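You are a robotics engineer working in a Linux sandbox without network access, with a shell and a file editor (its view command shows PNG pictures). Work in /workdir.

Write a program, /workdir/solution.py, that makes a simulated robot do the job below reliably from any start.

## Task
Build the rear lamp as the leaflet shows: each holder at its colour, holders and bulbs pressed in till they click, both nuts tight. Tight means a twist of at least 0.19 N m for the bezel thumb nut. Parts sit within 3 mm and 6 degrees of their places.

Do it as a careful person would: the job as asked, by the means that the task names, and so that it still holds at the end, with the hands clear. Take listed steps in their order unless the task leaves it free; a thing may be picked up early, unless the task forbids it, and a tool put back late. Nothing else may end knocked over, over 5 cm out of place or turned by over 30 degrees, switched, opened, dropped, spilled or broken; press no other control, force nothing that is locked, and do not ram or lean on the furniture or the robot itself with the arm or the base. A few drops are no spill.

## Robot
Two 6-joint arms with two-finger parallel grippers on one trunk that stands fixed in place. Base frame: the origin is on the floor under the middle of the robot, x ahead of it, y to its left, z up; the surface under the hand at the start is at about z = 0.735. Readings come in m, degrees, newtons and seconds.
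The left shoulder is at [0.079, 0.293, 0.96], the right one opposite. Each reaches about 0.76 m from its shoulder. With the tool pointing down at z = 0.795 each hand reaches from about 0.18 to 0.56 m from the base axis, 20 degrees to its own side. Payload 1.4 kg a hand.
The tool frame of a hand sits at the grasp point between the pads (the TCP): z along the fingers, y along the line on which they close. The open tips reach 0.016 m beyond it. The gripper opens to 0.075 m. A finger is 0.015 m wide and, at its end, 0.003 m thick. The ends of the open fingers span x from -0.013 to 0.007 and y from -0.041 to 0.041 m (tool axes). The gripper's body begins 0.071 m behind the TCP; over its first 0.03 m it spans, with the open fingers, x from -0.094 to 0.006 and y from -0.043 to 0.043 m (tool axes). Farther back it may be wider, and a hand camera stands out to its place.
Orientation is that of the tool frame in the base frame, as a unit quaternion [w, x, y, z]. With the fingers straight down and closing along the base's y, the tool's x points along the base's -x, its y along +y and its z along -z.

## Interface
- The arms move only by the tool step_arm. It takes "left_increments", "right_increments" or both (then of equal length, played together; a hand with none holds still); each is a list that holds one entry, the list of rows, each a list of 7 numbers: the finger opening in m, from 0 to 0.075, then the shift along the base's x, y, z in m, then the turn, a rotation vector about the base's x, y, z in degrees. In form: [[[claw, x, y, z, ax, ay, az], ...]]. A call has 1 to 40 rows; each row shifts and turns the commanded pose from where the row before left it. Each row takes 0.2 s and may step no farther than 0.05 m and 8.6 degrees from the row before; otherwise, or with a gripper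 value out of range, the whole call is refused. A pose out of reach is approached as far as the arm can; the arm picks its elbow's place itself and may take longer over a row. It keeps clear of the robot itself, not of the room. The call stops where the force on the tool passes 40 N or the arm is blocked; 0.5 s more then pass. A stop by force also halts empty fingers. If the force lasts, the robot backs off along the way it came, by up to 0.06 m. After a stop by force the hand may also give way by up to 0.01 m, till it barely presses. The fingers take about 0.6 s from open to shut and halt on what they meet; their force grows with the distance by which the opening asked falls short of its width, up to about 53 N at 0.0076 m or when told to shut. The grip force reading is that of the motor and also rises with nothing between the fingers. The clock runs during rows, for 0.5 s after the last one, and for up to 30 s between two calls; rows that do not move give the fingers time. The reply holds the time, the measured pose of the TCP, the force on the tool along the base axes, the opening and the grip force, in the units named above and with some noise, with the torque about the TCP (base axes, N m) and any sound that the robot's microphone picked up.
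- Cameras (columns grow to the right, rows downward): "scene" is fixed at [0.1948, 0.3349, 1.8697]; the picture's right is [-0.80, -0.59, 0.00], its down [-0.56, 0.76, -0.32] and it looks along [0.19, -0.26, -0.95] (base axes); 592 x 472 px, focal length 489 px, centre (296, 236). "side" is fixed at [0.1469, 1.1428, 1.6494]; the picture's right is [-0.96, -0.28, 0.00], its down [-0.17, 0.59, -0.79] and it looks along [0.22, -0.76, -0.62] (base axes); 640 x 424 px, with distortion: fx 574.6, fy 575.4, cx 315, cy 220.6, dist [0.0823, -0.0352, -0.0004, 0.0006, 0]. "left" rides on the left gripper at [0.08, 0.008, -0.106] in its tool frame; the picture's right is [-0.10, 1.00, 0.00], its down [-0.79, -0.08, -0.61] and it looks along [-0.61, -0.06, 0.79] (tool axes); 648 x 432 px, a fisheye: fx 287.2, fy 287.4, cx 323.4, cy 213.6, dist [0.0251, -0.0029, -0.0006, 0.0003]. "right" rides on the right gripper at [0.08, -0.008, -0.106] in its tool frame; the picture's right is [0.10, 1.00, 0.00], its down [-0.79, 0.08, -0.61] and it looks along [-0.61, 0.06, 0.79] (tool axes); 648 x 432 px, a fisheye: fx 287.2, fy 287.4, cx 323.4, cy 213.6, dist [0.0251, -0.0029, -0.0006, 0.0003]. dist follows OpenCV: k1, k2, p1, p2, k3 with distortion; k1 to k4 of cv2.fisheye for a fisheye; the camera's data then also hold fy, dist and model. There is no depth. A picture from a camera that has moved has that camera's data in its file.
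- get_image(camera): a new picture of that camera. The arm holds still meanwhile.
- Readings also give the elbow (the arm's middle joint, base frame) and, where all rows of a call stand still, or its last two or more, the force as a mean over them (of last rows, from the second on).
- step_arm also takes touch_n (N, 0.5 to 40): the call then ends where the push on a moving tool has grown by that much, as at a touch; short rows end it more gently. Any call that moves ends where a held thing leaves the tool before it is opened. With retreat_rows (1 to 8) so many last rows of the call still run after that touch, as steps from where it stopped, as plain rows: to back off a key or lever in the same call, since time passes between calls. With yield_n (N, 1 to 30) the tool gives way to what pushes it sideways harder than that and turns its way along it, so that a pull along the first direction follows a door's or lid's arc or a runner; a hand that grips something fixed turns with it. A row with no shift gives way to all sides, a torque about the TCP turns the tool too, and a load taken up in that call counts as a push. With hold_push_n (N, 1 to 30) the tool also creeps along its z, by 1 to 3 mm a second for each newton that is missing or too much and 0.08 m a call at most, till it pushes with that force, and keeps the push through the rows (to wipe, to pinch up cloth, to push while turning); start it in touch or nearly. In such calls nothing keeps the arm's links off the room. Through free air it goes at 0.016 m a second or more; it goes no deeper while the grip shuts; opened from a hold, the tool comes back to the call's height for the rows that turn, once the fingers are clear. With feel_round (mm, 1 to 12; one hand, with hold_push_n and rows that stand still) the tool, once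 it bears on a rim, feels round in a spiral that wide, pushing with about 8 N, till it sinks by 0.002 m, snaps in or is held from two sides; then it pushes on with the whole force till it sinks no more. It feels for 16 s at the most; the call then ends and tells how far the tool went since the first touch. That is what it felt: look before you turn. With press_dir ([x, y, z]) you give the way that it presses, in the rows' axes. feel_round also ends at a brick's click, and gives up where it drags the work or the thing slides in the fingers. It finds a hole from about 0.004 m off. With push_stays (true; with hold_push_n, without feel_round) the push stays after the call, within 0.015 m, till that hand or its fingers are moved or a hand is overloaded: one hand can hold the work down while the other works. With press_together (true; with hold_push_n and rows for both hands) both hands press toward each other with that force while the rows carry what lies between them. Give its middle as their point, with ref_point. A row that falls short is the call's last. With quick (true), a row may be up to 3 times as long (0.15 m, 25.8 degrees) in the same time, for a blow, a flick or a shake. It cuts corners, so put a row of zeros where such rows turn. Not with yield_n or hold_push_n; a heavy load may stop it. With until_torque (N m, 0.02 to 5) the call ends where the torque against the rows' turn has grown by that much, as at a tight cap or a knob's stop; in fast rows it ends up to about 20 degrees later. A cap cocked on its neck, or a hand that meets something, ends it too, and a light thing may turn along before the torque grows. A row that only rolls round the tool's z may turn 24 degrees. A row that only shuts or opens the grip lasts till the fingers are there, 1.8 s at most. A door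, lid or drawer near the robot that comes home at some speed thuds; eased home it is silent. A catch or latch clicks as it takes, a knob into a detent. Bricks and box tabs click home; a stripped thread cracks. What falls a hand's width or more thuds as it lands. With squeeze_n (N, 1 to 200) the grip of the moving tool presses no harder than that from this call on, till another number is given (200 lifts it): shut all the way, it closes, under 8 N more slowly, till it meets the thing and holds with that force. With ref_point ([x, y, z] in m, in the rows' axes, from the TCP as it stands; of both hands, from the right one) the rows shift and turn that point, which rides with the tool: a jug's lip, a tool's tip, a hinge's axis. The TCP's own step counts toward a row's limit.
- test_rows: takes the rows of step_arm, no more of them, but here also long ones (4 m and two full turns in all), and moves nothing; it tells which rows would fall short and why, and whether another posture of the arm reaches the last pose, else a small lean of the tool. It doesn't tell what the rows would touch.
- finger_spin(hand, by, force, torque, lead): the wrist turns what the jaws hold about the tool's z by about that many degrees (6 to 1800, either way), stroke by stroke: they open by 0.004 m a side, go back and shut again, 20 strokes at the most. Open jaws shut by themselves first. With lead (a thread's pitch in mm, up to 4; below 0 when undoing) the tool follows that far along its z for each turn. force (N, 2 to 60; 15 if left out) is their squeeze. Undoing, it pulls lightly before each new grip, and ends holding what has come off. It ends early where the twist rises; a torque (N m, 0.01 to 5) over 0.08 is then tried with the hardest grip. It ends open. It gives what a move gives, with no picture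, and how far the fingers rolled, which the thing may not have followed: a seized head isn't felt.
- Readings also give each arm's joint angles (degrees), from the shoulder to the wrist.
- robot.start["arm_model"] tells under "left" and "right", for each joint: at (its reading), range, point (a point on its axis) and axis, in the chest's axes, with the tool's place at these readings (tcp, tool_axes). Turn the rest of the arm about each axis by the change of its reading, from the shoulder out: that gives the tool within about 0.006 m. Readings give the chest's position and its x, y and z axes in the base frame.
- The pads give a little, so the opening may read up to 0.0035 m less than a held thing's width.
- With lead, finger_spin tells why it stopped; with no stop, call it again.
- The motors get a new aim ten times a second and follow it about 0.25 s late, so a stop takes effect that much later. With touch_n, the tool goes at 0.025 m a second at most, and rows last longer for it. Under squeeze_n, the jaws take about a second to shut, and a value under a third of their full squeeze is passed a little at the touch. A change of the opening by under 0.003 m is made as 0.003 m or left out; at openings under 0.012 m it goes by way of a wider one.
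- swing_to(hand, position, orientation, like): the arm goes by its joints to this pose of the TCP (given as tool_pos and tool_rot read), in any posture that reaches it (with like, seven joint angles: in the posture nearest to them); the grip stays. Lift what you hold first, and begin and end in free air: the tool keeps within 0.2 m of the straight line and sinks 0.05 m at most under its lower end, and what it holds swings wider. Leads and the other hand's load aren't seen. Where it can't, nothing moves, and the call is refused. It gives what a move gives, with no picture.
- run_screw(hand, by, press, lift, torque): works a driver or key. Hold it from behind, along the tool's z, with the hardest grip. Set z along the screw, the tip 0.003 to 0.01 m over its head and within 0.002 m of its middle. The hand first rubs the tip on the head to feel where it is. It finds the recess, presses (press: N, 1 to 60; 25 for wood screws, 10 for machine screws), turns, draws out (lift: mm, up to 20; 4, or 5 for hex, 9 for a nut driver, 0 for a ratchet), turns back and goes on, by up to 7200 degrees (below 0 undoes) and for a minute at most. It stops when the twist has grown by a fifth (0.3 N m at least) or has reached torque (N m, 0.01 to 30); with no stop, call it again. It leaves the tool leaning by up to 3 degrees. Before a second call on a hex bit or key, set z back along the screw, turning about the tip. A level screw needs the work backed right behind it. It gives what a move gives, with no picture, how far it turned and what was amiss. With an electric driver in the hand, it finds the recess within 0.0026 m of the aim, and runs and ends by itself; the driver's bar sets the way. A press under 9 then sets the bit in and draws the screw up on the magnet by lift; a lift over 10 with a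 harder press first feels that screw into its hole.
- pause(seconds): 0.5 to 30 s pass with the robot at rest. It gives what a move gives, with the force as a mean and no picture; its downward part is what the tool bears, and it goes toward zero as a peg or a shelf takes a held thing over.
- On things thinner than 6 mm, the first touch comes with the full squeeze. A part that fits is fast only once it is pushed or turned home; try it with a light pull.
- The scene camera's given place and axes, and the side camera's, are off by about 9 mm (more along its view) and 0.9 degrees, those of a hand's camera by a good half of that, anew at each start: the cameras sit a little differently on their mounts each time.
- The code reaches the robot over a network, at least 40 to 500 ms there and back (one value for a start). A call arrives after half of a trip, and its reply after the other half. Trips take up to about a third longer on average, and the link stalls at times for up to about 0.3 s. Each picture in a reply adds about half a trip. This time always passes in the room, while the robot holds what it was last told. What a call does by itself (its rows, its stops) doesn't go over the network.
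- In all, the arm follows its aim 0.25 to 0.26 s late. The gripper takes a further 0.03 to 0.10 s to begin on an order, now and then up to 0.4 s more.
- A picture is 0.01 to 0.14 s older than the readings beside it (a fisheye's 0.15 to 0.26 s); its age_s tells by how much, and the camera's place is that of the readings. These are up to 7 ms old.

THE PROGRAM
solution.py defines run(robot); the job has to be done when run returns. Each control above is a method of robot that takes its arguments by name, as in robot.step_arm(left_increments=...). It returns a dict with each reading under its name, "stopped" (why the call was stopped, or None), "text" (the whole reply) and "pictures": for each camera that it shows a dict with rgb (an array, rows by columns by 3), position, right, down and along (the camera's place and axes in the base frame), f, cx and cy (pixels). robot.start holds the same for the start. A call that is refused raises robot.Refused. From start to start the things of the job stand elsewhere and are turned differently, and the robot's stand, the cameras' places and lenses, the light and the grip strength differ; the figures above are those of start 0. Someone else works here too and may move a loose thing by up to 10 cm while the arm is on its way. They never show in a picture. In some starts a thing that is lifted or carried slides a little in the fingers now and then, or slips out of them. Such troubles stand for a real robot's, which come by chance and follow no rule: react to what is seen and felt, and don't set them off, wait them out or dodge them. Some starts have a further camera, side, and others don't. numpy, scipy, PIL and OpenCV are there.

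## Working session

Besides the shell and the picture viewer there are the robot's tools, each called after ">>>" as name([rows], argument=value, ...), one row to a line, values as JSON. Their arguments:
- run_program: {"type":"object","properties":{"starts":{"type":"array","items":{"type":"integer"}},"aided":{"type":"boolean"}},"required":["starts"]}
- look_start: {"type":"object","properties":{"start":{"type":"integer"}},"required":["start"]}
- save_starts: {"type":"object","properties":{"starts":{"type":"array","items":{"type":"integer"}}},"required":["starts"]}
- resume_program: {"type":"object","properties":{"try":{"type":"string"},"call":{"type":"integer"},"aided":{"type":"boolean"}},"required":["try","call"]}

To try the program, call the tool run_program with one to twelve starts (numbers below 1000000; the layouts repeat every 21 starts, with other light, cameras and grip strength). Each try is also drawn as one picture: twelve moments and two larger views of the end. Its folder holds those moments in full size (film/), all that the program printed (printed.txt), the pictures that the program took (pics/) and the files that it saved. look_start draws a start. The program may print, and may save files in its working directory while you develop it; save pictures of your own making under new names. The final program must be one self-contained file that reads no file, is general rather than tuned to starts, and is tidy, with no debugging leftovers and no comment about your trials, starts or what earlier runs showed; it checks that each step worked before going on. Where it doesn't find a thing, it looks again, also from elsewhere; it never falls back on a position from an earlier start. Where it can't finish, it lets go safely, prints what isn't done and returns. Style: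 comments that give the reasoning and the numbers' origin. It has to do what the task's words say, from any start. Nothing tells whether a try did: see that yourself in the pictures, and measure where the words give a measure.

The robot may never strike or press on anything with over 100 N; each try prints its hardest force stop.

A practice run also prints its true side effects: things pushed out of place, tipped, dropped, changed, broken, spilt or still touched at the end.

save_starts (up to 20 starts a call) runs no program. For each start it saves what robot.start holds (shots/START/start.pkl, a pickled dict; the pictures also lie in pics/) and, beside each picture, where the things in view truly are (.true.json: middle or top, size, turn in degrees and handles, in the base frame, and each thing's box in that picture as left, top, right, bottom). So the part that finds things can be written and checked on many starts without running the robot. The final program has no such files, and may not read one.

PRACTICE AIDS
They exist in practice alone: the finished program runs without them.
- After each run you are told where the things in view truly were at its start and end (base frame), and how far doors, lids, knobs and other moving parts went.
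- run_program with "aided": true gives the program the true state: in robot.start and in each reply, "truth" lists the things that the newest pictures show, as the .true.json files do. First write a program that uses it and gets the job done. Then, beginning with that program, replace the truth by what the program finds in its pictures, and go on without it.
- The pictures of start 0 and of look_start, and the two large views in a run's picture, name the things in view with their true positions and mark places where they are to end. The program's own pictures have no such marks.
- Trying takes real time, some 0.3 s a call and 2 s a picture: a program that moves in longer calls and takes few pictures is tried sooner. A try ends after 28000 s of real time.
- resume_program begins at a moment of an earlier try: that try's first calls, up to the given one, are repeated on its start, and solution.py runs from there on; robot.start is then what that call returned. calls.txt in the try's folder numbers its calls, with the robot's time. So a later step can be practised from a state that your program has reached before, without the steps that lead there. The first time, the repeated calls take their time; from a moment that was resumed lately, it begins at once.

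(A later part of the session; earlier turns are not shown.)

View /workdir/tmp/m0.png

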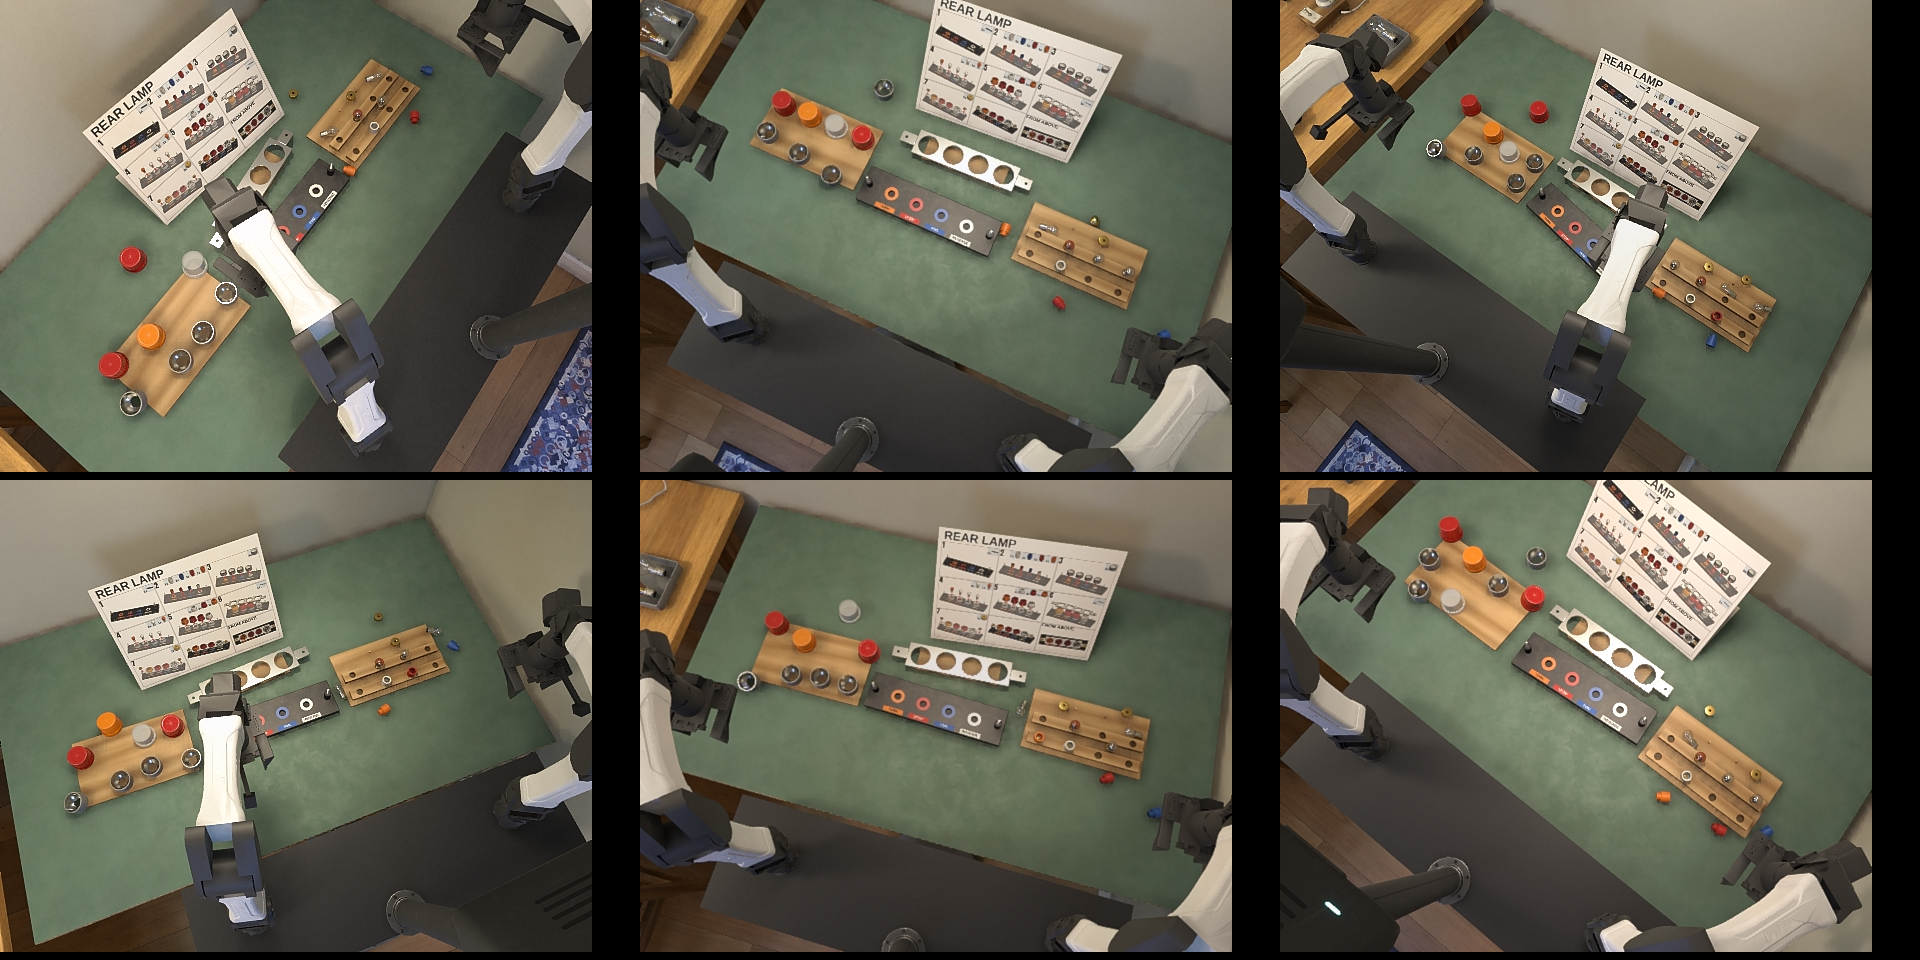

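View /workdir/tmp/m1.png

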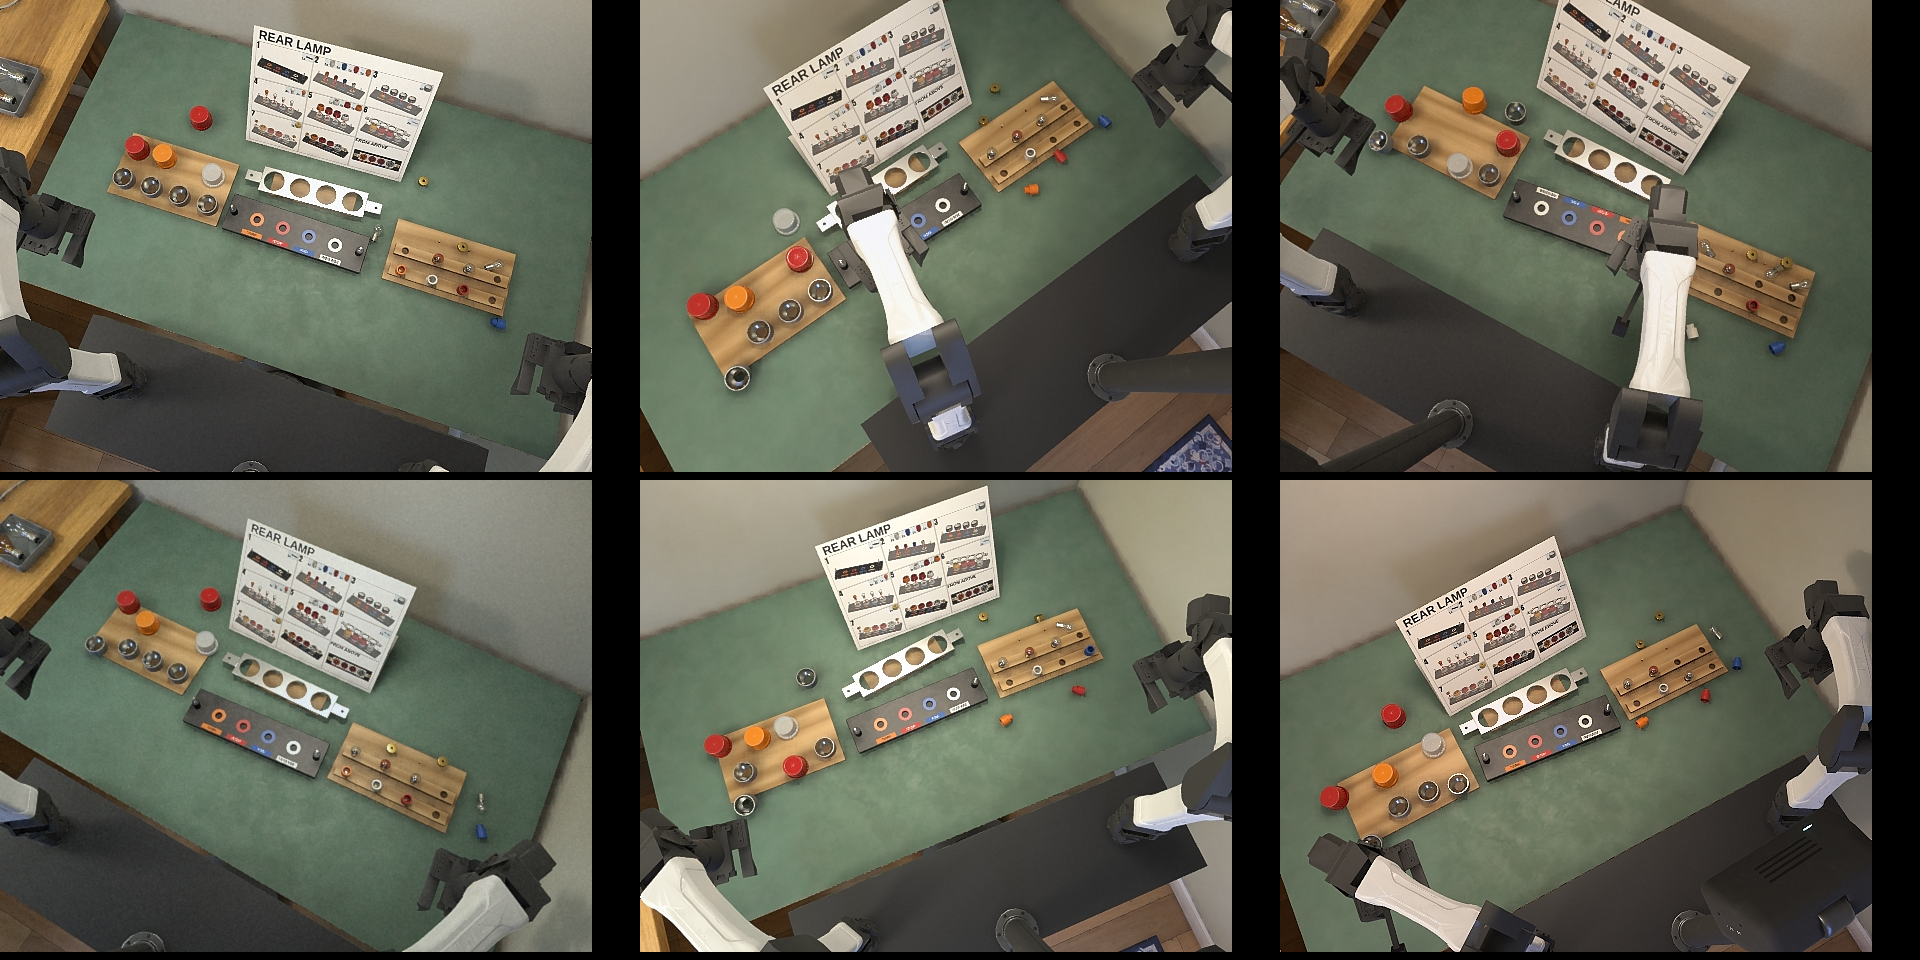

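View /workdir/tmp/m2.png

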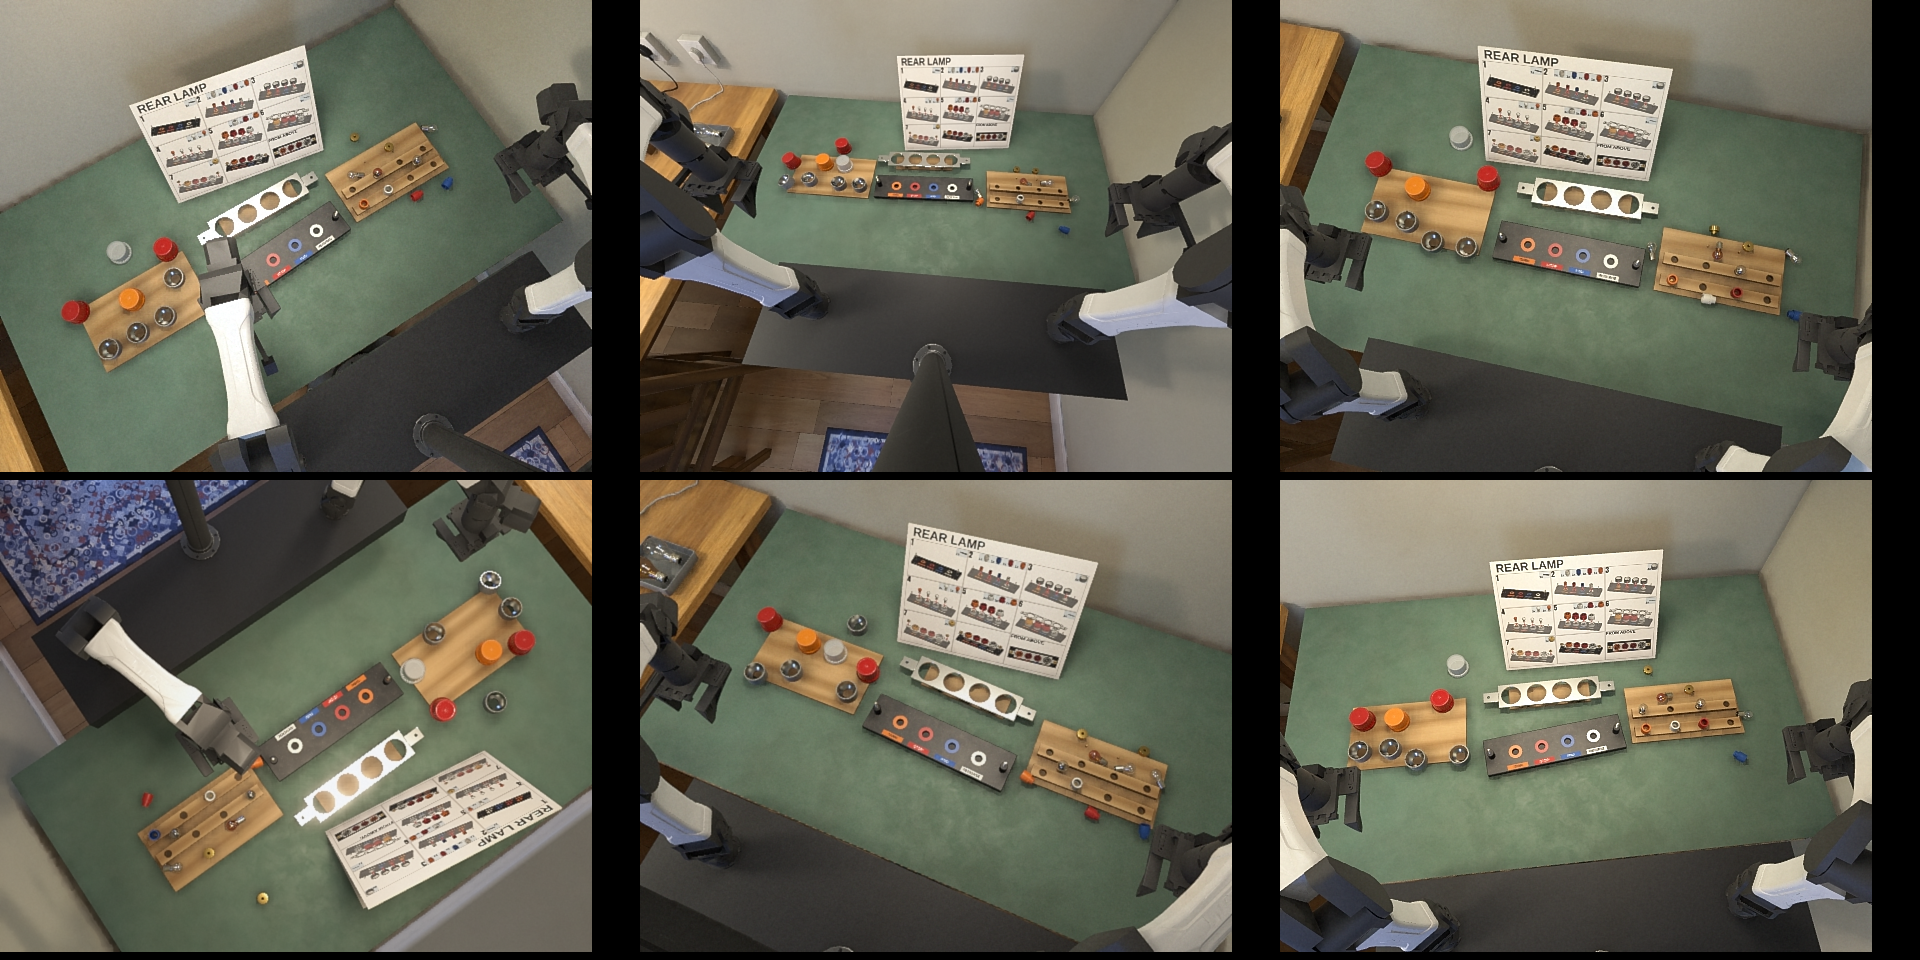

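>>> look_start(start=20)

```text
t: 0.0
left_tool_pos: [0.3115, 0.5403, 0.958]
left_tool_rot: [-0.001, -0.001, 1.0, 0.008]
left_force: [1.0, 0.1, 0.4]
left_ft_torque: [0.0, 0.02, -0.01]
left_gripper_width: 0.0749
left_grasp_force: 0.0
left_joint angles: [-38.8, 23.9, 0.0, 80.6, 75.0, 90.8, -38.6]
left_elbow: [0.159, 0.379, 1.2008]
right_tool_pos: [0.272, -0.4487, 1.0129]
right_tool_rot: [0.001, 0.002, 1.0, -0.007]
right_force: [0.2, -0.6, -0.3]
right_ft_torque: [0.0, -0.01, -0.04]
right_gripper_width: 0.0749
right_grasp_force: 0.1
right_joint angles: [-29.8, 5.1, 0.0, 91.8, 82.7, 90.7, -29.6]
right_elbow: [0.098, -0.3219, 1.2229]
chest position: [0.0, 0.0001, 0.9601]
chest axes: [[1.0, 0.0004, 0.0], [-0.0004, 1.0, 0.0], [0.0, 0.0, 1.0]]
pictures: runs/002_start20/pics/000_scene.png, runs/002_start20/pics/000_right.png, runs/002_start20/pics/000_left.png, runs/002_start20/pics/000_side.png
```

>>> save_starts(starts=[20,21,22,23,24,25,26,27,28,29,30,31,32,33,34,35,36,37,38,39])

```text
shots/20: start.pkl, pics/000_scene.true.json, pics/000_right.true.json, pics/000_left.true.json, pics/000_side.true.json
shots/21: start.pkl, pics/000_scene.true.json, pics/000_right.true.json, pics/000_left.true.json, pics/000_side.true.json
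shots/22: start.pkl, pics/000_scene.true.json, pics/000_right.true.json, pics/000_left.true.json, pics/000_side.true.json
shots/23: start.pkl, pics/000_scene.true.json, pics/000_right.true.json, pics/000_left.true.json, pics/000_side.true.json
shots/24: start.pkl, pics/000_scene.true.json, pics/000_right.true.json, pics/000_left.true.json, pics/000_side.true.json
shots/25: start.pkl, pics/000_scene.true.json, pics/000_right.true.json, pics/000_left.true.json, pics/000_side.true.json
shots/26: start.pkl, pics/000_scene.true.json, pics/000_right.true.json, pics/000_left.true.json, pics/000_side.true.json
shots/27: start.pkl, pics/000_scene.true.json, pics/000_right.true.json, pics/000_left.true.json, pics/000_side.true.json
shots/28: start.pkl, pics/000_scene.true.json, pics/000_right.true.json, pics/000_left.true.json, pics/000_side.true.json
shots/29: start.pkl, pics/000_scene.true.json, pics/000_right.true.json, pics/000_left.true.json, pics/000_side.true.json
shots/30: start.pkl, pics/000_scene.true.json, pics/000_right.true.json, pics/000_left.true.json, pics/000_side.true.json
shots/31: start.pkl, pics/000_scene.true.json, pics/000_right.true.json, pics/000_left.true.json, pics/000_side.true.json
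shots/32: start.pkl, pics/000_scene.true.json, pics/000_right.true.json, pics/000_left.true.json, pics/000_side.true.json
shots/33: start.pkl, pics/000_scene.true.json, pics/000_right.true.json, pics/000_left.true.json, pics/000_side.true.json
shots/34: start.pkl, pics/000_scene.true.json, pics/000_right.true.json, pics/000_left.true.json, pics/000_side.true.json
shots/35: start.pkl, pics/000_scene.true.json, pics/000_right.true.json, pics/000_left.true.json, pics/000_side.true.json
shots/36: start.pkl, pics/000_scene.true.json, pics/000_right.true.json, pics/000_left.true.json, pics/000_side.true.json
shots/37: start.pkl, pics/000_scene.true.json, pics/000_right.true.json, pics/000_left.true.json, pics/000_side.true.json
shots/38: start.pkl, pics/000_scene.true.json, pics/000_right.true.json, pics/000_left.true.json, pics/000_side.true.json
shots/39: start.pkl, pics/000_scene.true.json, pics/000_right.true.json, pics/000_left.true.json, pics/000_side.true.json
```

```bash
cd /workdir; python3 - <<'E'
import pickle,numpy as np
from scipy.spatial.transform import Rotation as Ro
np.set_printoptions(precision=4,suppress=True,linewidth=200)
for s in range(40):
    d=pickle.load(open(f'shots/{s}/start.pkl','rb'))
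    P=d['pictures']
    out=f"{s:2d} {list(P)} "
    p=P['scene']; out+=f"scene {p['position']} f{p['f']} {p.get('dist')} "
    print(out)
    for h in ['left','right']:
        q=d[h+'_tool_rot']; R=Ro.from_quat([q[1],q[2],q[3],q[0]]).as_matrix(); t=np.array(d[h+'_tool_pos'])
        p=P[h]
        if s<8 or s in(21,22,23): print('     ',h,t,R.T@(p['position']-t),R.T@p['right'],R.T@p['along'],p['f'],p['cx'],p['cy'],p.get('dist'),p['rgb'].shape, d['chest position'])
E
```

```text
 0 ['scene', 'right', 'left', 'side'] scene [0.1948 0.3349 1.8697] f489.2 None 
      left [0.3557 0.1704 0.9581] [ 0.0796  0.0092 -0.1058] [-0.0982  0.9951  0.0006] [-0.6099 -0.0607  0.7901] 287.2 323.4 213.6 [ 0.0251 -0.0029 -0.0006  0.0003] (432, 648, 3) [0.0001, 0.0001, 0.96]
      right [ 0.2553 -0.4677  1.0128] [ 0.0794 -0.0077 -0.107 ] [0.0981 0.9951 0.0002] [-0.6098  0.06    0.7903] 287.2 323.4 213.6 [ 0.0251 -0.0029 -0.0006  0.0003] (432, 648, 3) [0.0001, 0.0001, 0.96]
 1 ['scene', 'right', 'left', 'side'] scene [ 0.1946 -0.067   1.9101] f480.8 None 
      left [0.3037 0.5473 0.9581] [ 0.0795  0.0094 -0.1059] [-0.0976  0.9952 -0.0002] [-0.6092 -0.0597  0.7908] 287.2 323.4 213.6 [ 0.0251 -0.0029 -0.0006  0.0003] (432, 648, 3) [0.0001, -0.0001, 0.9601]
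      right [ 0.2753 -0.4431  0.9567] [ 0.0791 -0.0074 -0.1065] [ 0.097   0.9954 -0.0001] [-0.6084  0.0594  0.7914] 287.2 323.4 213.6 [ 0.0251 -0.0029 -0.0006  0.0003] (432, 648, 3) [0.0001, -0.0001, 0.9601]
 2 ['scene', 'right', 'left', 'side'] scene [ 0.1136 -0.2943  1.8376] f429.5 None 
      left [0.2908 0.4148 0.9556] [ 0.0803  0.0091 -0.1054] [-0.0981  0.9953 -0.0018] [-0.6097 -0.0586  0.7904] 287.2 323.4 213.6 [ 0.0251 -0.0029 -0.0006  0.0003] (432, 648, 3) [0.0001, -0.0, 0.9601]
      right [ 0.319  -0.2312  0.9579] [ 0.0794 -0.0078 -0.1066] [ 0.0975  0.9953 -0.0015] [-0.6096  0.0609  0.7903] 287.2 323.4 213.6 [ 0.0251 -0.0029 -0.0006  0.0003] (432, 648, 3) [0.0001, -0.0, 0.9601]
 3 ['scene', 'right', 'left', 'side'] scene [0.1117 0.1905 1.8861] f458.9 None 
      left [0.3312 0.214  0.9571] [ 0.0795  0.009  -0.1063] [-0.0988  0.9951 -0.0006] [-0.6071 -0.0598  0.7924] 287.2 323.4 213.6 [ 0.0251 -0.0029 -0.0006  0.0003] (432, 648, 3) [-0.0, 0.0001, 0.96]
      right [ 0.2881 -0.4279  0.9561] [ 0.0793 -0.0073 -0.1069] [0.0971 0.9953 0.001 ] [-0.6073  0.0585  0.7924] 287.2 323.4 213.6 [ 0.0251 -0.0029 -0.0006  0.0003] (432, 648, 3) [-0.0, 0.0001, 0.96]
 4 ['scene', 'right', 'left', 'side'] scene [ 0.1664 -0.0193  1.8937] f472.6 None 
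      left [0.2503 0.4779 1.0152] [ 0.0794  0.0095 -0.106 ] [-0.0993  0.9951 -0.0003] [-0.6088 -0.0606  0.791 ] 287.2 323.4 213.6 [ 0.0251 -0.0029 -0.0006  0.0003] (432, 648, 3) [0.0001, -0.0001, 0.96]
      right [ 0.2754 -0.4504  0.9813] [ 0.0793 -0.0077 -0.107 ] [ 0.0971  0.9953 -0.0025] [-0.6089  0.0613  0.7909] 287.2 323.4 213.6 [ 0.0251 -0.0029 -0.0006  0.0003] (432, 648, 3) [0.0001, -0.0001, 0.96]
 5 ['scene', 'right', 'left', 'side'] scene [ 0.1629 -0.1388  1.8874] f498.2 None 
      left [0.2512 0.4804 0.9572] [ 0.0798  0.0095 -0.1062] [-0.0979  0.9951  0.0003] [-0.6115 -0.0604  0.7889] 287.2 323.4 213.6 [ 0.0251 -0.0029 -0.0006  0.0003] (432, 648, 3) [-0.0001, -0.0, 0.9599]
      right [ 0.2729 -0.4475  0.9571] [ 0.0796 -0.0071 -0.1067] [0.0982 0.9952 0.0022] [-0.6109  0.0584  0.7895] 287.2 323.4 213.6 [ 0.0251 -0.0029 -0.0006  0.0003] (432, 648, 3) [-0.0001, -0.0, 0.9599]
 6 ['scene', 'right', 'left', 'side'] scene [ 0.2308 -0.008   1.8655] f461.5 None 
      left [0.2466 0.4827 0.9988] [ 0.0793  0.0091 -0.1062] [-0.0958  0.9954 -0.0006] [-0.6085 -0.0581  0.7915] 287.2 323.4 213.6 [ 0.0251 -0.0029 -0.0006  0.0003] (432, 648, 3) [0.0001, 0.0001, 0.9598]
      right [ 0.278  -0.4416  1.001 ] [ 0.0794 -0.0075 -0.1068] [0.0981 0.9952 0.0008] [-0.6082  0.0593  0.7916] 287.2 323.4 213.6 [ 0.0251 -0.0029 -0.0006  0.0003] (432, 648, 3) [0.0001, 0.0001, 0.9598]
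 7 ['scene', 'right', 'left', 'side'] scene [0.1323 0.2869 1.8653] f506.1 None 
      left [0.3304 0.2151 0.9571] [ 0.0798  0.0093 -0.1062] [-0.098   0.9951  0.0008] [-0.6107 -0.0608  0.7895] 287.2 323.4 213.6 [ 0.0251 -0.0029 -0.0006  0.0003] (432, 648, 3) [-0.0001, -0.0002, 0.9599]
      right [ 0.285  -0.4264  0.9544] [ 0.0795 -0.0073 -0.1069] [0.0964 0.9953 0.0001] [-0.6106  0.059   0.7897] 287.2 323.4 213.6 [ 0.0251 -0.0029 -0.0006  0.0003] (432, 648, 3) [-0.0001, -0.0002, 0.9599]
 8 ['scene', 'right', 'left', 'side'] scene [ 0.1793 -0.1553  1.8923] f505.2 None 
 9 ['scene', 'right', 'left', 'side'] scene [ 0.1647 -0.2031  1.8607] f475.2 None 
10 ['scene', 'right', 'left', 'side'] scene [0.1969 0.0847 1.8641] f455.9 None 
11 ['scene', 'right', 'left', 'side'] scene [0.0434 0.2532 2.2085] f607.3 None 
12 ['scene', 'right', 'left', 'side'] scene [0.239  0.1673 1.9202] f471.2 None 
13 ['scene', 'right', 'left', 'side'] scene [0.0178 0.0053 1.4708] f231.3 None 
14 ['scene', 'right', 'left', 'side'] scene [ 0.18   -0.011   1.9096] f494.8 None 
15 ['scene', 'right', 'left', 'side'] scene [ 0.574  -0.179   2.2456] f643.7 None 
16 ['scene', 'right', 'left', 'side'] scene [ 0.0964 -0.1261  1.8622] f498.6 None 
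17 ['scene', 'right', 'left', 'side'] scene [0.0904 0.0428 1.8263] f446.0 None 
18 ['scene', 'right', 'left', 'side'] scene [0.2105 0.018  1.9063] f484.0 None 
19 ['scene', 'right', 'left', 'side'] scene [ 0.1695 -0.1172  1.9181] f478.9 None 
20 ['scene', 'right', 'left', 'side'] scene [ 0.5853 -0.0969  1.9646] f453.8 None 
21 ['scene', 'right', 'left', 'side'] scene [ 0.7747 -0.017   1.9014] f490.2 None 
      left [0.3022 0.1446 1.0245] [ 0.0796  0.0089 -0.106 ] [-0.0989  0.995  -0.0011] [-0.608  -0.0595  0.7918] 287.2 323.4 213.6 [ 0.0251 -0.0029 -0.0006  0.0003] (432, 648, 3) [-0.0001, -0.0002, 0.96]
      right [ 0.2979 -0.1511  0.9914] [ 0.0794 -0.0073 -0.1069] [ 0.0964  0.9953 -0.0028] [-0.609   0.0614  0.7908] 287.2 323.4 213.6 [ 0.0251 -0.0029 -0.0006  0.0003] (432, 648, 3) [-0.0001, -0.0002, 0.96]
22 ['scene', 'right', 'left', 'side'] scene [ 0.5545 -0.07    1.9465] f523.4 None 
      left [0.3043 0.5468 0.9582] [ 0.08    0.0094 -0.1059] [-0.0973  0.9952  0.001 ] [-0.6103 -0.0605  0.7899] 287.2 323.4 213.6 [ 0.0251 -0.0029 -0.0006  0.0003] (432, 648, 3) [-0.0001, -0.0002, 0.9598]
      right [ 0.2771 -0.4433  1.0187] [ 0.0792 -0.0072 -0.1072] [ 0.0973  0.9953 -0.0004] [-0.6082  0.0598  0.7916] 287.2 323.4 213.6 [ 0.0251 -0.0029 -0.0006  0.0003] (432, 648, 3) [-0.0001, -0.0002, 0.9598]
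23 ['scene', 'right', 'left', 'side'] scene [ 0.061  -0.2018  1.8346] f476.6 None 
      left [0.2909 0.4147 0.9553] [ 0.0797  0.009  -0.1061] [-0.0981  0.9952 -0.0001] [-0.61   -0.06    0.7901] 287.2 323.4 213.6 [ 0.0251 -0.0029 -0.0006  0.0003] (432, 648, 3) [-0.0, -0.0001, 0.9602]
      right [ 0.2233 -0.5069  0.9949] [ 0.0812 -0.0076 -0.1053] [0.0967 0.9953 0.0014] [-0.6103  0.0582  0.7901] 287.2 323.4 213.6 [ 0.0251 -0.0029 -0.0006  0.0003] (432, 648, 3) [-0.0, -0.0001, 0.9602]
24 ['scene', 'right', 'left', 'side'] scene [0.0882 0.4376 2.2089] f648.4 None 
25 ['scene', 'right', 'left', 'side'] scene [0.0979 0.0668 1.8704] f468.5 None 
26 ['scene', 'right', 'left', 'side'] scene [0.22   0.3503 1.8758] f460.0 None 
27 ['scene', 'right', 'left', 'side'] scene [0.2588 0.0696 1.8745] f447.0 None 
28 ['scene', 'right', 'left', 'side'] scene [-0.0593  0.366   2.1609] f648.4 None 
29 ['scene', 'right', 'left', 'side'] scene [ 0.2982 -0.1304  1.9197] f478.8 None 
30 ['scene', 'right', 'left', 'side'] scene [ 0.8319 -0.4973  1.7348] f467.9 None 
31 ['scene', 'right', 'left', 'side'] scene [ 0.4821 -0.06    1.8996] f462.0 None 
32 ['scene', 'right', 'left', 'side'] scene [ 0.1008 -0.0798  1.8613] f495.0 None 
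33 ['scene', 'right', 'left', 'side'] scene [0.0901 0.1412 1.8755] f457.4 None 
34 ['scene', 'right', 'left', 'side'] scene [ 0.2211 -0.0268  1.9094] f465.0 None 
35 ['scene', 'right', 'left', 'side'] scene [0.3895 0.1465 1.9444] f445.8 None 
36 ['scene', 'right', 'left', 'side'] scene [-0.0254 -0.2646  2.1571] f648.4 None 
37 ['scene', 'right', 'left', 'side'] scene [ 0.2466 -0.2286  1.8844] f451.2 None 
38 ['scene', 'right', 'left', 'side'] scene [0.2098 0.3216 1.8284] f518.6 None 
39 ['scene', 'right', 'left', 'side'] scene [0.2015 0.3637 1.8842] f498.9 None 
```

```bash
cd /workdir; python3 -c "
from PIL import Image
W=Image.new('RGB',(648*3,432*3))
for i,(s,c) in enumerate([(0,'left'),(0,'right'),(2,'right'),(3,'left'),(7,'left'),(8,'right'),(15,'right'),(12,'left'),(13,'left')]):
    im=Image.open(f'shots/{s}/pics/000_{c}.png')
    W.paste(im,((i%3)*648,(i//3)*432))
W.save(f'tmp/m.png')
"
```

```text
(no output)
```

View /workdir/tmp/m.png

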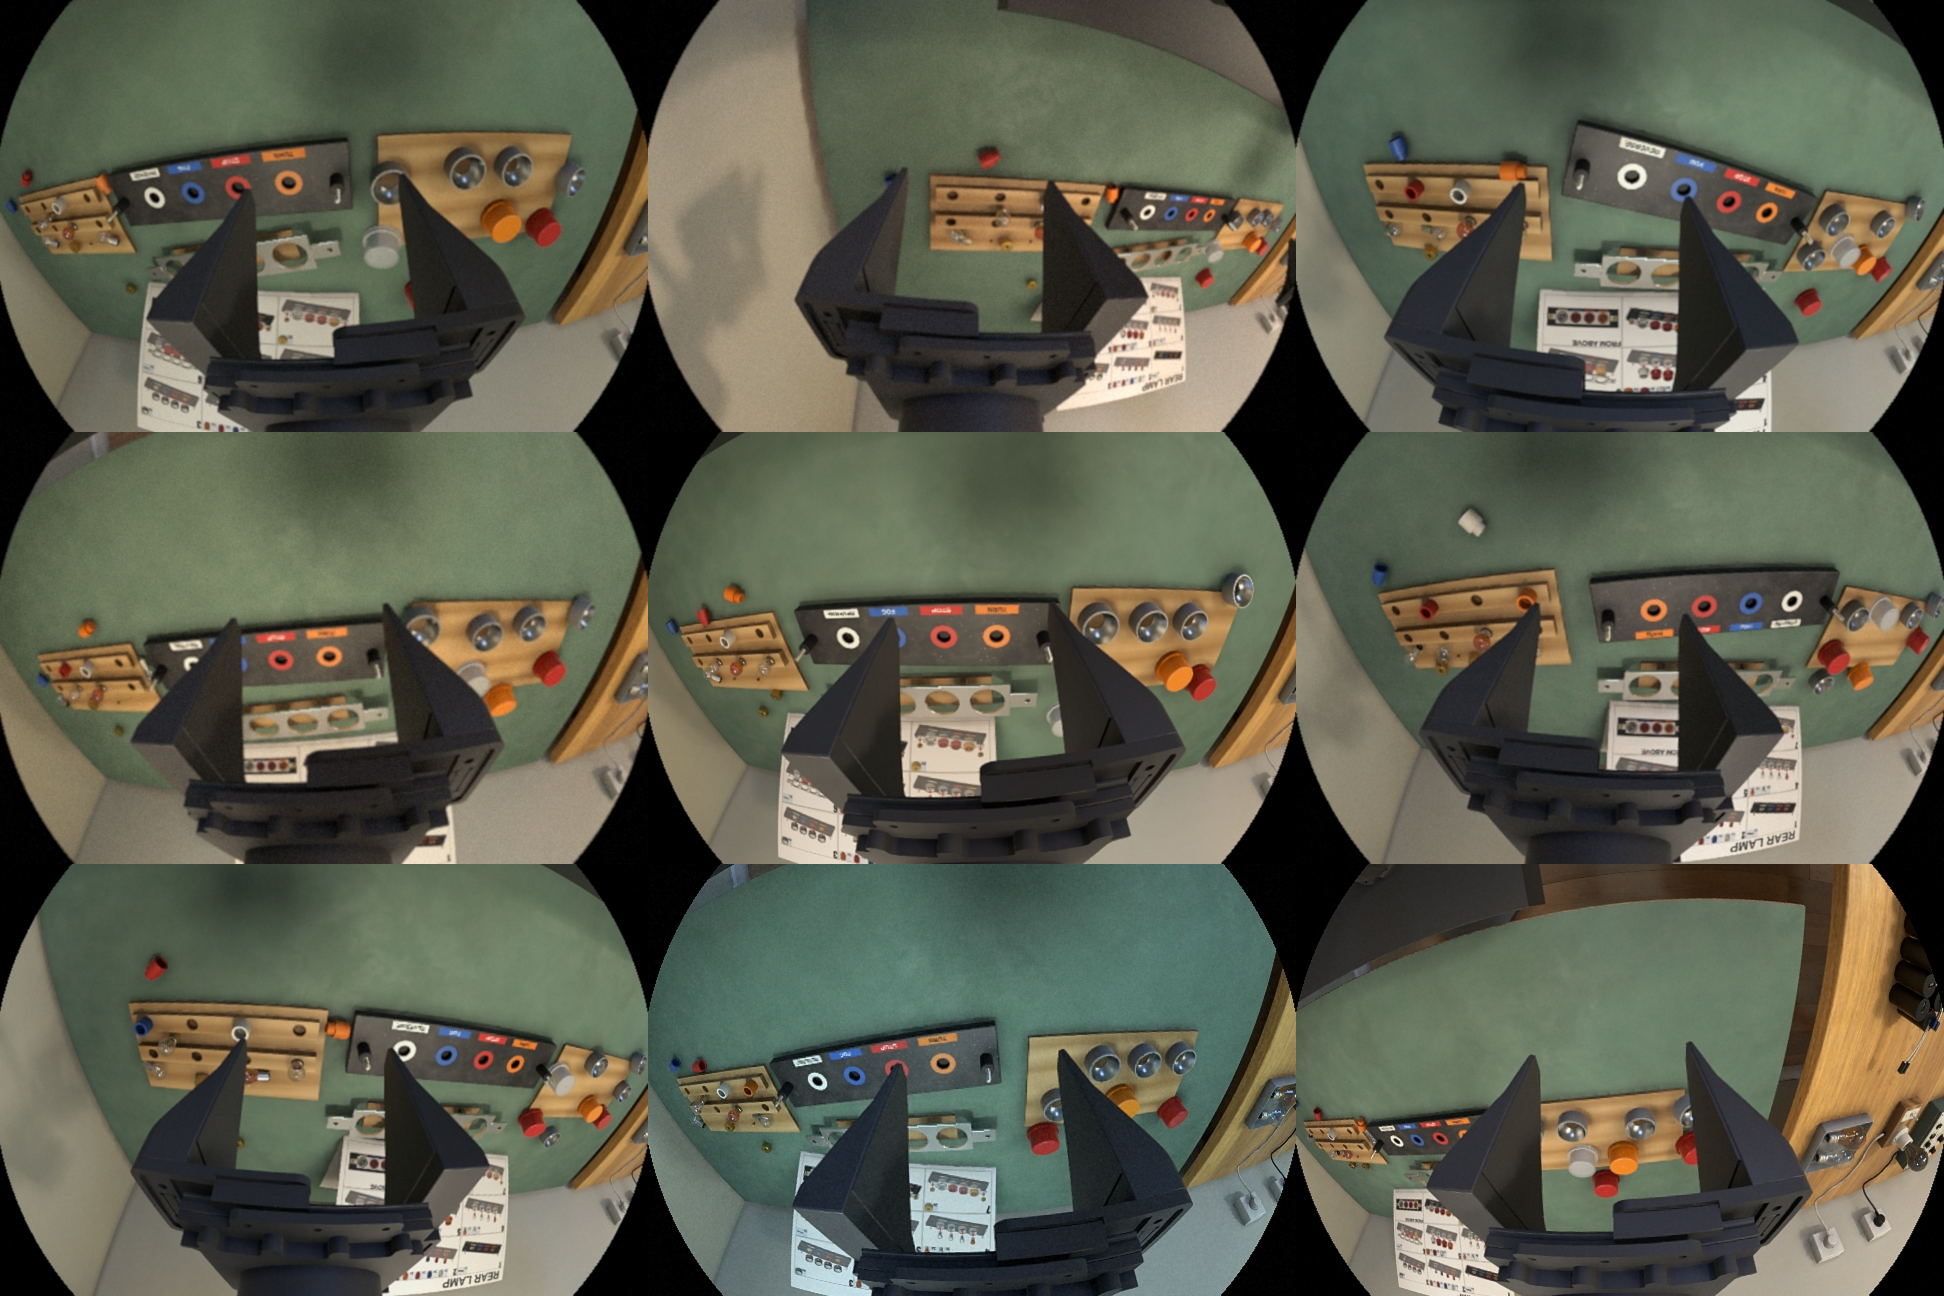

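```bash
cd /workdir; cat > solution.py <<'E'
import os, time, pickle, numpy as np
def run(robot):
    print(os.getcwd(), os.listdir('.'), os.path.exists('/workdir/shots'), os.cpu_count())
    print([a for a in dir(robot) if not a.startswith('_')])
    def show(tag, f, **k):
        t=time.time()
        try:
            r=f(**k)
        except robot.Refused as e:
            print(tag,'REFUSED',e); return None
        print('==',tag,'real %.2f'%(time.time()-t), list(r.get('pictures',{})), [x for x in r if x not in('text',)])
        print(r['text'])
        return r
    r=show('still',robot.step_arm,left_increments=[[[0.075,0,0,0,0,0,0]]*3])
    print(r.get('truth'))
    show('img',robot.get_image,camera='left')
    show('move',robot.step_arm,left_increments=[[[0.075,0,0,-0.01,0,0,0]]*5])
    show('still',robot.step_arm,left_increments=[[[0.075,0,0,0,0,0,0]]*3])
    show('pause',robot.pause,seconds=1.0)
    show('test',robot.test_rows,left_increments=[[[0.075,0.3,0,0,0,0,0]]])
    show('test',robot.test_rows,left_increments=[[[0.075,0.02,0,0,0,0,0]]])
    show('swing',robot.swing_to,hand='right',position=[0.35,-0.3,0.95],orientation=[0,0,1,0])
    show('move',robot.step_arm,right_increments=[[[0.0,0,0,0,0,0,0]]*5])
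    show('img',robot.get_image,camera='right')
    show('img',robot.get_image,camera='scene')
E
```

```text
(no output)
```

>>> run_program(starts=[0], aided=true)

```text
start 0: the program ran to its end; ended at 11 s after 11 calls; force stops 0; side effects: none; picture: runs/004_start0/film.png
truly, at the start (base frame, m): rear lamp housing middle [0.45, 0.015, 0.771], turned -90.0 degrees; reflector cup middle [0.471, 0.544, 0.754], turned 21.0 degrees; amber lens middle [0.534, 0.418, 0.763], turned -180.0 degrees; reflector cup middle [0.446, 0.418, 0.757], turned -180.0 degrees; red lens middle [0.691, 0.311, 0.754], turned -146.0 degrees; reflector cup middle [0.446, 0.342, 0.757], turned -180.0 degrees; red lens middle [0.557, 0.512, 0.763], turned 13.0 degrees; reflector cup middle [0.461, 0.243, 0.757], turned 167.0 degrees; clear lens middle [0.566, 0.234, 0.76], turned -2.0 degrees; lamp bezel middle [0.578, -0.002, 0.761], turned -83.0 degrees; orange bulb holder middle [0.418, -0.185, 0.746], turned 106.0 degrees; amber flasher bulb middle [0.485, -0.312, 0.768], turned 0.0 degrees; red bulb holder middle [0.369, -0.411, 0.747], turned 31.0 degrees; clear signal bulb middle [0.522, -0.447, 0.754], turned -36.0 degrees; blue bulb holder middle [0.423, -0.556, 0.747], turned 107.0 degrees; clear signal bulb middle [0.459, -0.383, 0.768], turned 142.0 degrees
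truly, at the end (base frame, m): rear lamp housing middle [0.45, 0.015, 0.771], turned -90.0 degrees; reflector cup middle [0.471, 0.544, 0.754], turned 21.0 degrees; amber lens middle [0.534, 0.418, 0.763], turned -180.0 degrees; reflector cup middle [0.446, 0.418, 0.757], turned -180.0 degrees; red lens middle [0.691, 0.311, 0.754], turned -146.0 degrees; reflector cup middle [0.446, 0.342, 0.757], turned -180.0 degrees; red lens middle [0.557, 0.512, 0.763], turned 13.0 degrees; reflector cup middle [0.461, 0.243, 0.757], turned 167.0 degrees; clear lens middle [0.566, 0.234, 0.76], turned -2.0 degrees; lamp bezel middle [0.578, -0.002, 0.761], turned -83.0 degrees; orange bulb holder middle [0.418, -0.185, 0.746], turned 106.0 degrees; amber flasher bulb middle [0.485, -0.312, 0.768], turned 0.0 degrees; red bulb holder middle [0.369, -0.411, 0.747], turned 31.0 degrees; clear signal bulb middle [0.522, -0.447, 0.754], turned -36.0 degrees; blue bulb holder middle [0.423, -0.556, 0.747], turned 107.0 degrees; clear signal bulb middle [0.459, -0.383, 0.768], turned 142.0 degrees
ol_rot', 'left_force', 'left_ft_torque', 'left_gripper_width', 'left_grasp_force', 'left_joint angles', 'left_elbow', 'right_tool_pos', 'right_tool_rot', 'right_force', 'right_ft_torque', 'right_gripper_width', 'right_grasp_force', 'right_joint angles', 'right_elbow', 'chest position', 'chest axes', 'truth', 'pictures']
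t: 7.9
left_tool_pos: [0.3546, 0.171, 0.9108]
left_tool_rot: [0.003, -0.001, 1.0, -0.005]
left_force: [0.7, -0.8, 0.1]
left_ft_torque: [0.02, 0.0, 0.01]
left_gripper_width: 0.0749
left_grasp_force: 0.0
left_joint angles: [20.7, 20.9, 0.0, 95.5, 63.1, 89.5, 20.8]
left_elbow: [0.1669, 0.2598, 1.2068]
right_tool_pos: [0.3524, -0.3018, 0.9528]
right_tool_rot: [0.006, 0.002, 1.0, 0.001]
right_force: [0.5, -0.3, 0.7]
right_ft_torque: [0.01, 0.0, 0.01]
right_gripper_width: 0.0749
right_grasp_force: 0.0
right_joint angles: [-0.4, 13.6, 0.0, 95.4, 70.3, 89.8, -0.2]
right_elbow: [0.142, -0.3008, 1.2169]
chest position: [0.0001, 0.0001, 0.96]
chest axes: [[1.0, 0.0001, 0.0], [-0.0001, 1.0, 0.0], [0.0, 0.0, 1.0]]
== move real 0.75 [] ['stopped', 't', 'left_tool_pos', 'left_tool_rot', 'left_force', 'left_mean force', 'left_ft_torque', 'left_gripper_width', 'left_grasp_force', 'left_joint angles', 'left_elbow', 'right_tool_pos', 'right_tool_rot', 'right_force', 'right_mean force', 'right_ft_torque', 'right_gripper_width', 'right_grasp_force', 'right_joint angles', 'right_elbow', "right joints allow a turn about the tool's z of", 'chest position', 'chest axes', 'truth', 'pictures']
t: 10.0
left_tool_pos: [0.3546, 0.1708, 0.9108]
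left_tool_rot: [0.003, -0.001, 1.0, -0.005]
left_force: [0.0, 0.7, -0.3]
left_mean force: [-0.07, -0.01, 0.5]
left_ft_torque: [-0.04, 0.02, 0.0]
left_gripper_width: 0.0749
left_grasp_force: 0.1
left_joint angles: [20.7, 21.0, 0.0, 95.5, 63.1, 89.5, 20.8]
left_elbow: [0.1669, 0.2598, 1.2068]
right_tool_pos: [0.3502, -0.3003, 0.9512]
right_tool_rot: [0.002, 0.0, 1.0, 0.001]
right_force: [0.4, 0.1, 0.1]
right_mean force: [0.49, -0.27, 0.71]
right_ft_torque: [0.0, 0.0, -0.01]
right_gripper_width: 0.0
right_grasp_force: 40.9
right_joint angles: [-0.1, 13.6, 0.0, 95.9, 70.3, 89.9, -0.1]
right_elbow: [0.1418, -0.2999, 1.217]
right joints allow a turn about the tool's z of: [120.0, -120.0]
chest position: [0.0001, 0.0001, 0.96]
chest axes: [[1.0, 0.0, 0.0], [0.0, 1.0, 0.0], [0.0, 0.0, 1.0]]
== img real 0.71 ['right'] ['stopped', 'taken', 'truth', 'pictures']
taken
== img real 0.41 ['scene'] ['stopped', 'taken', 'truth', 'pictures']
taken
```

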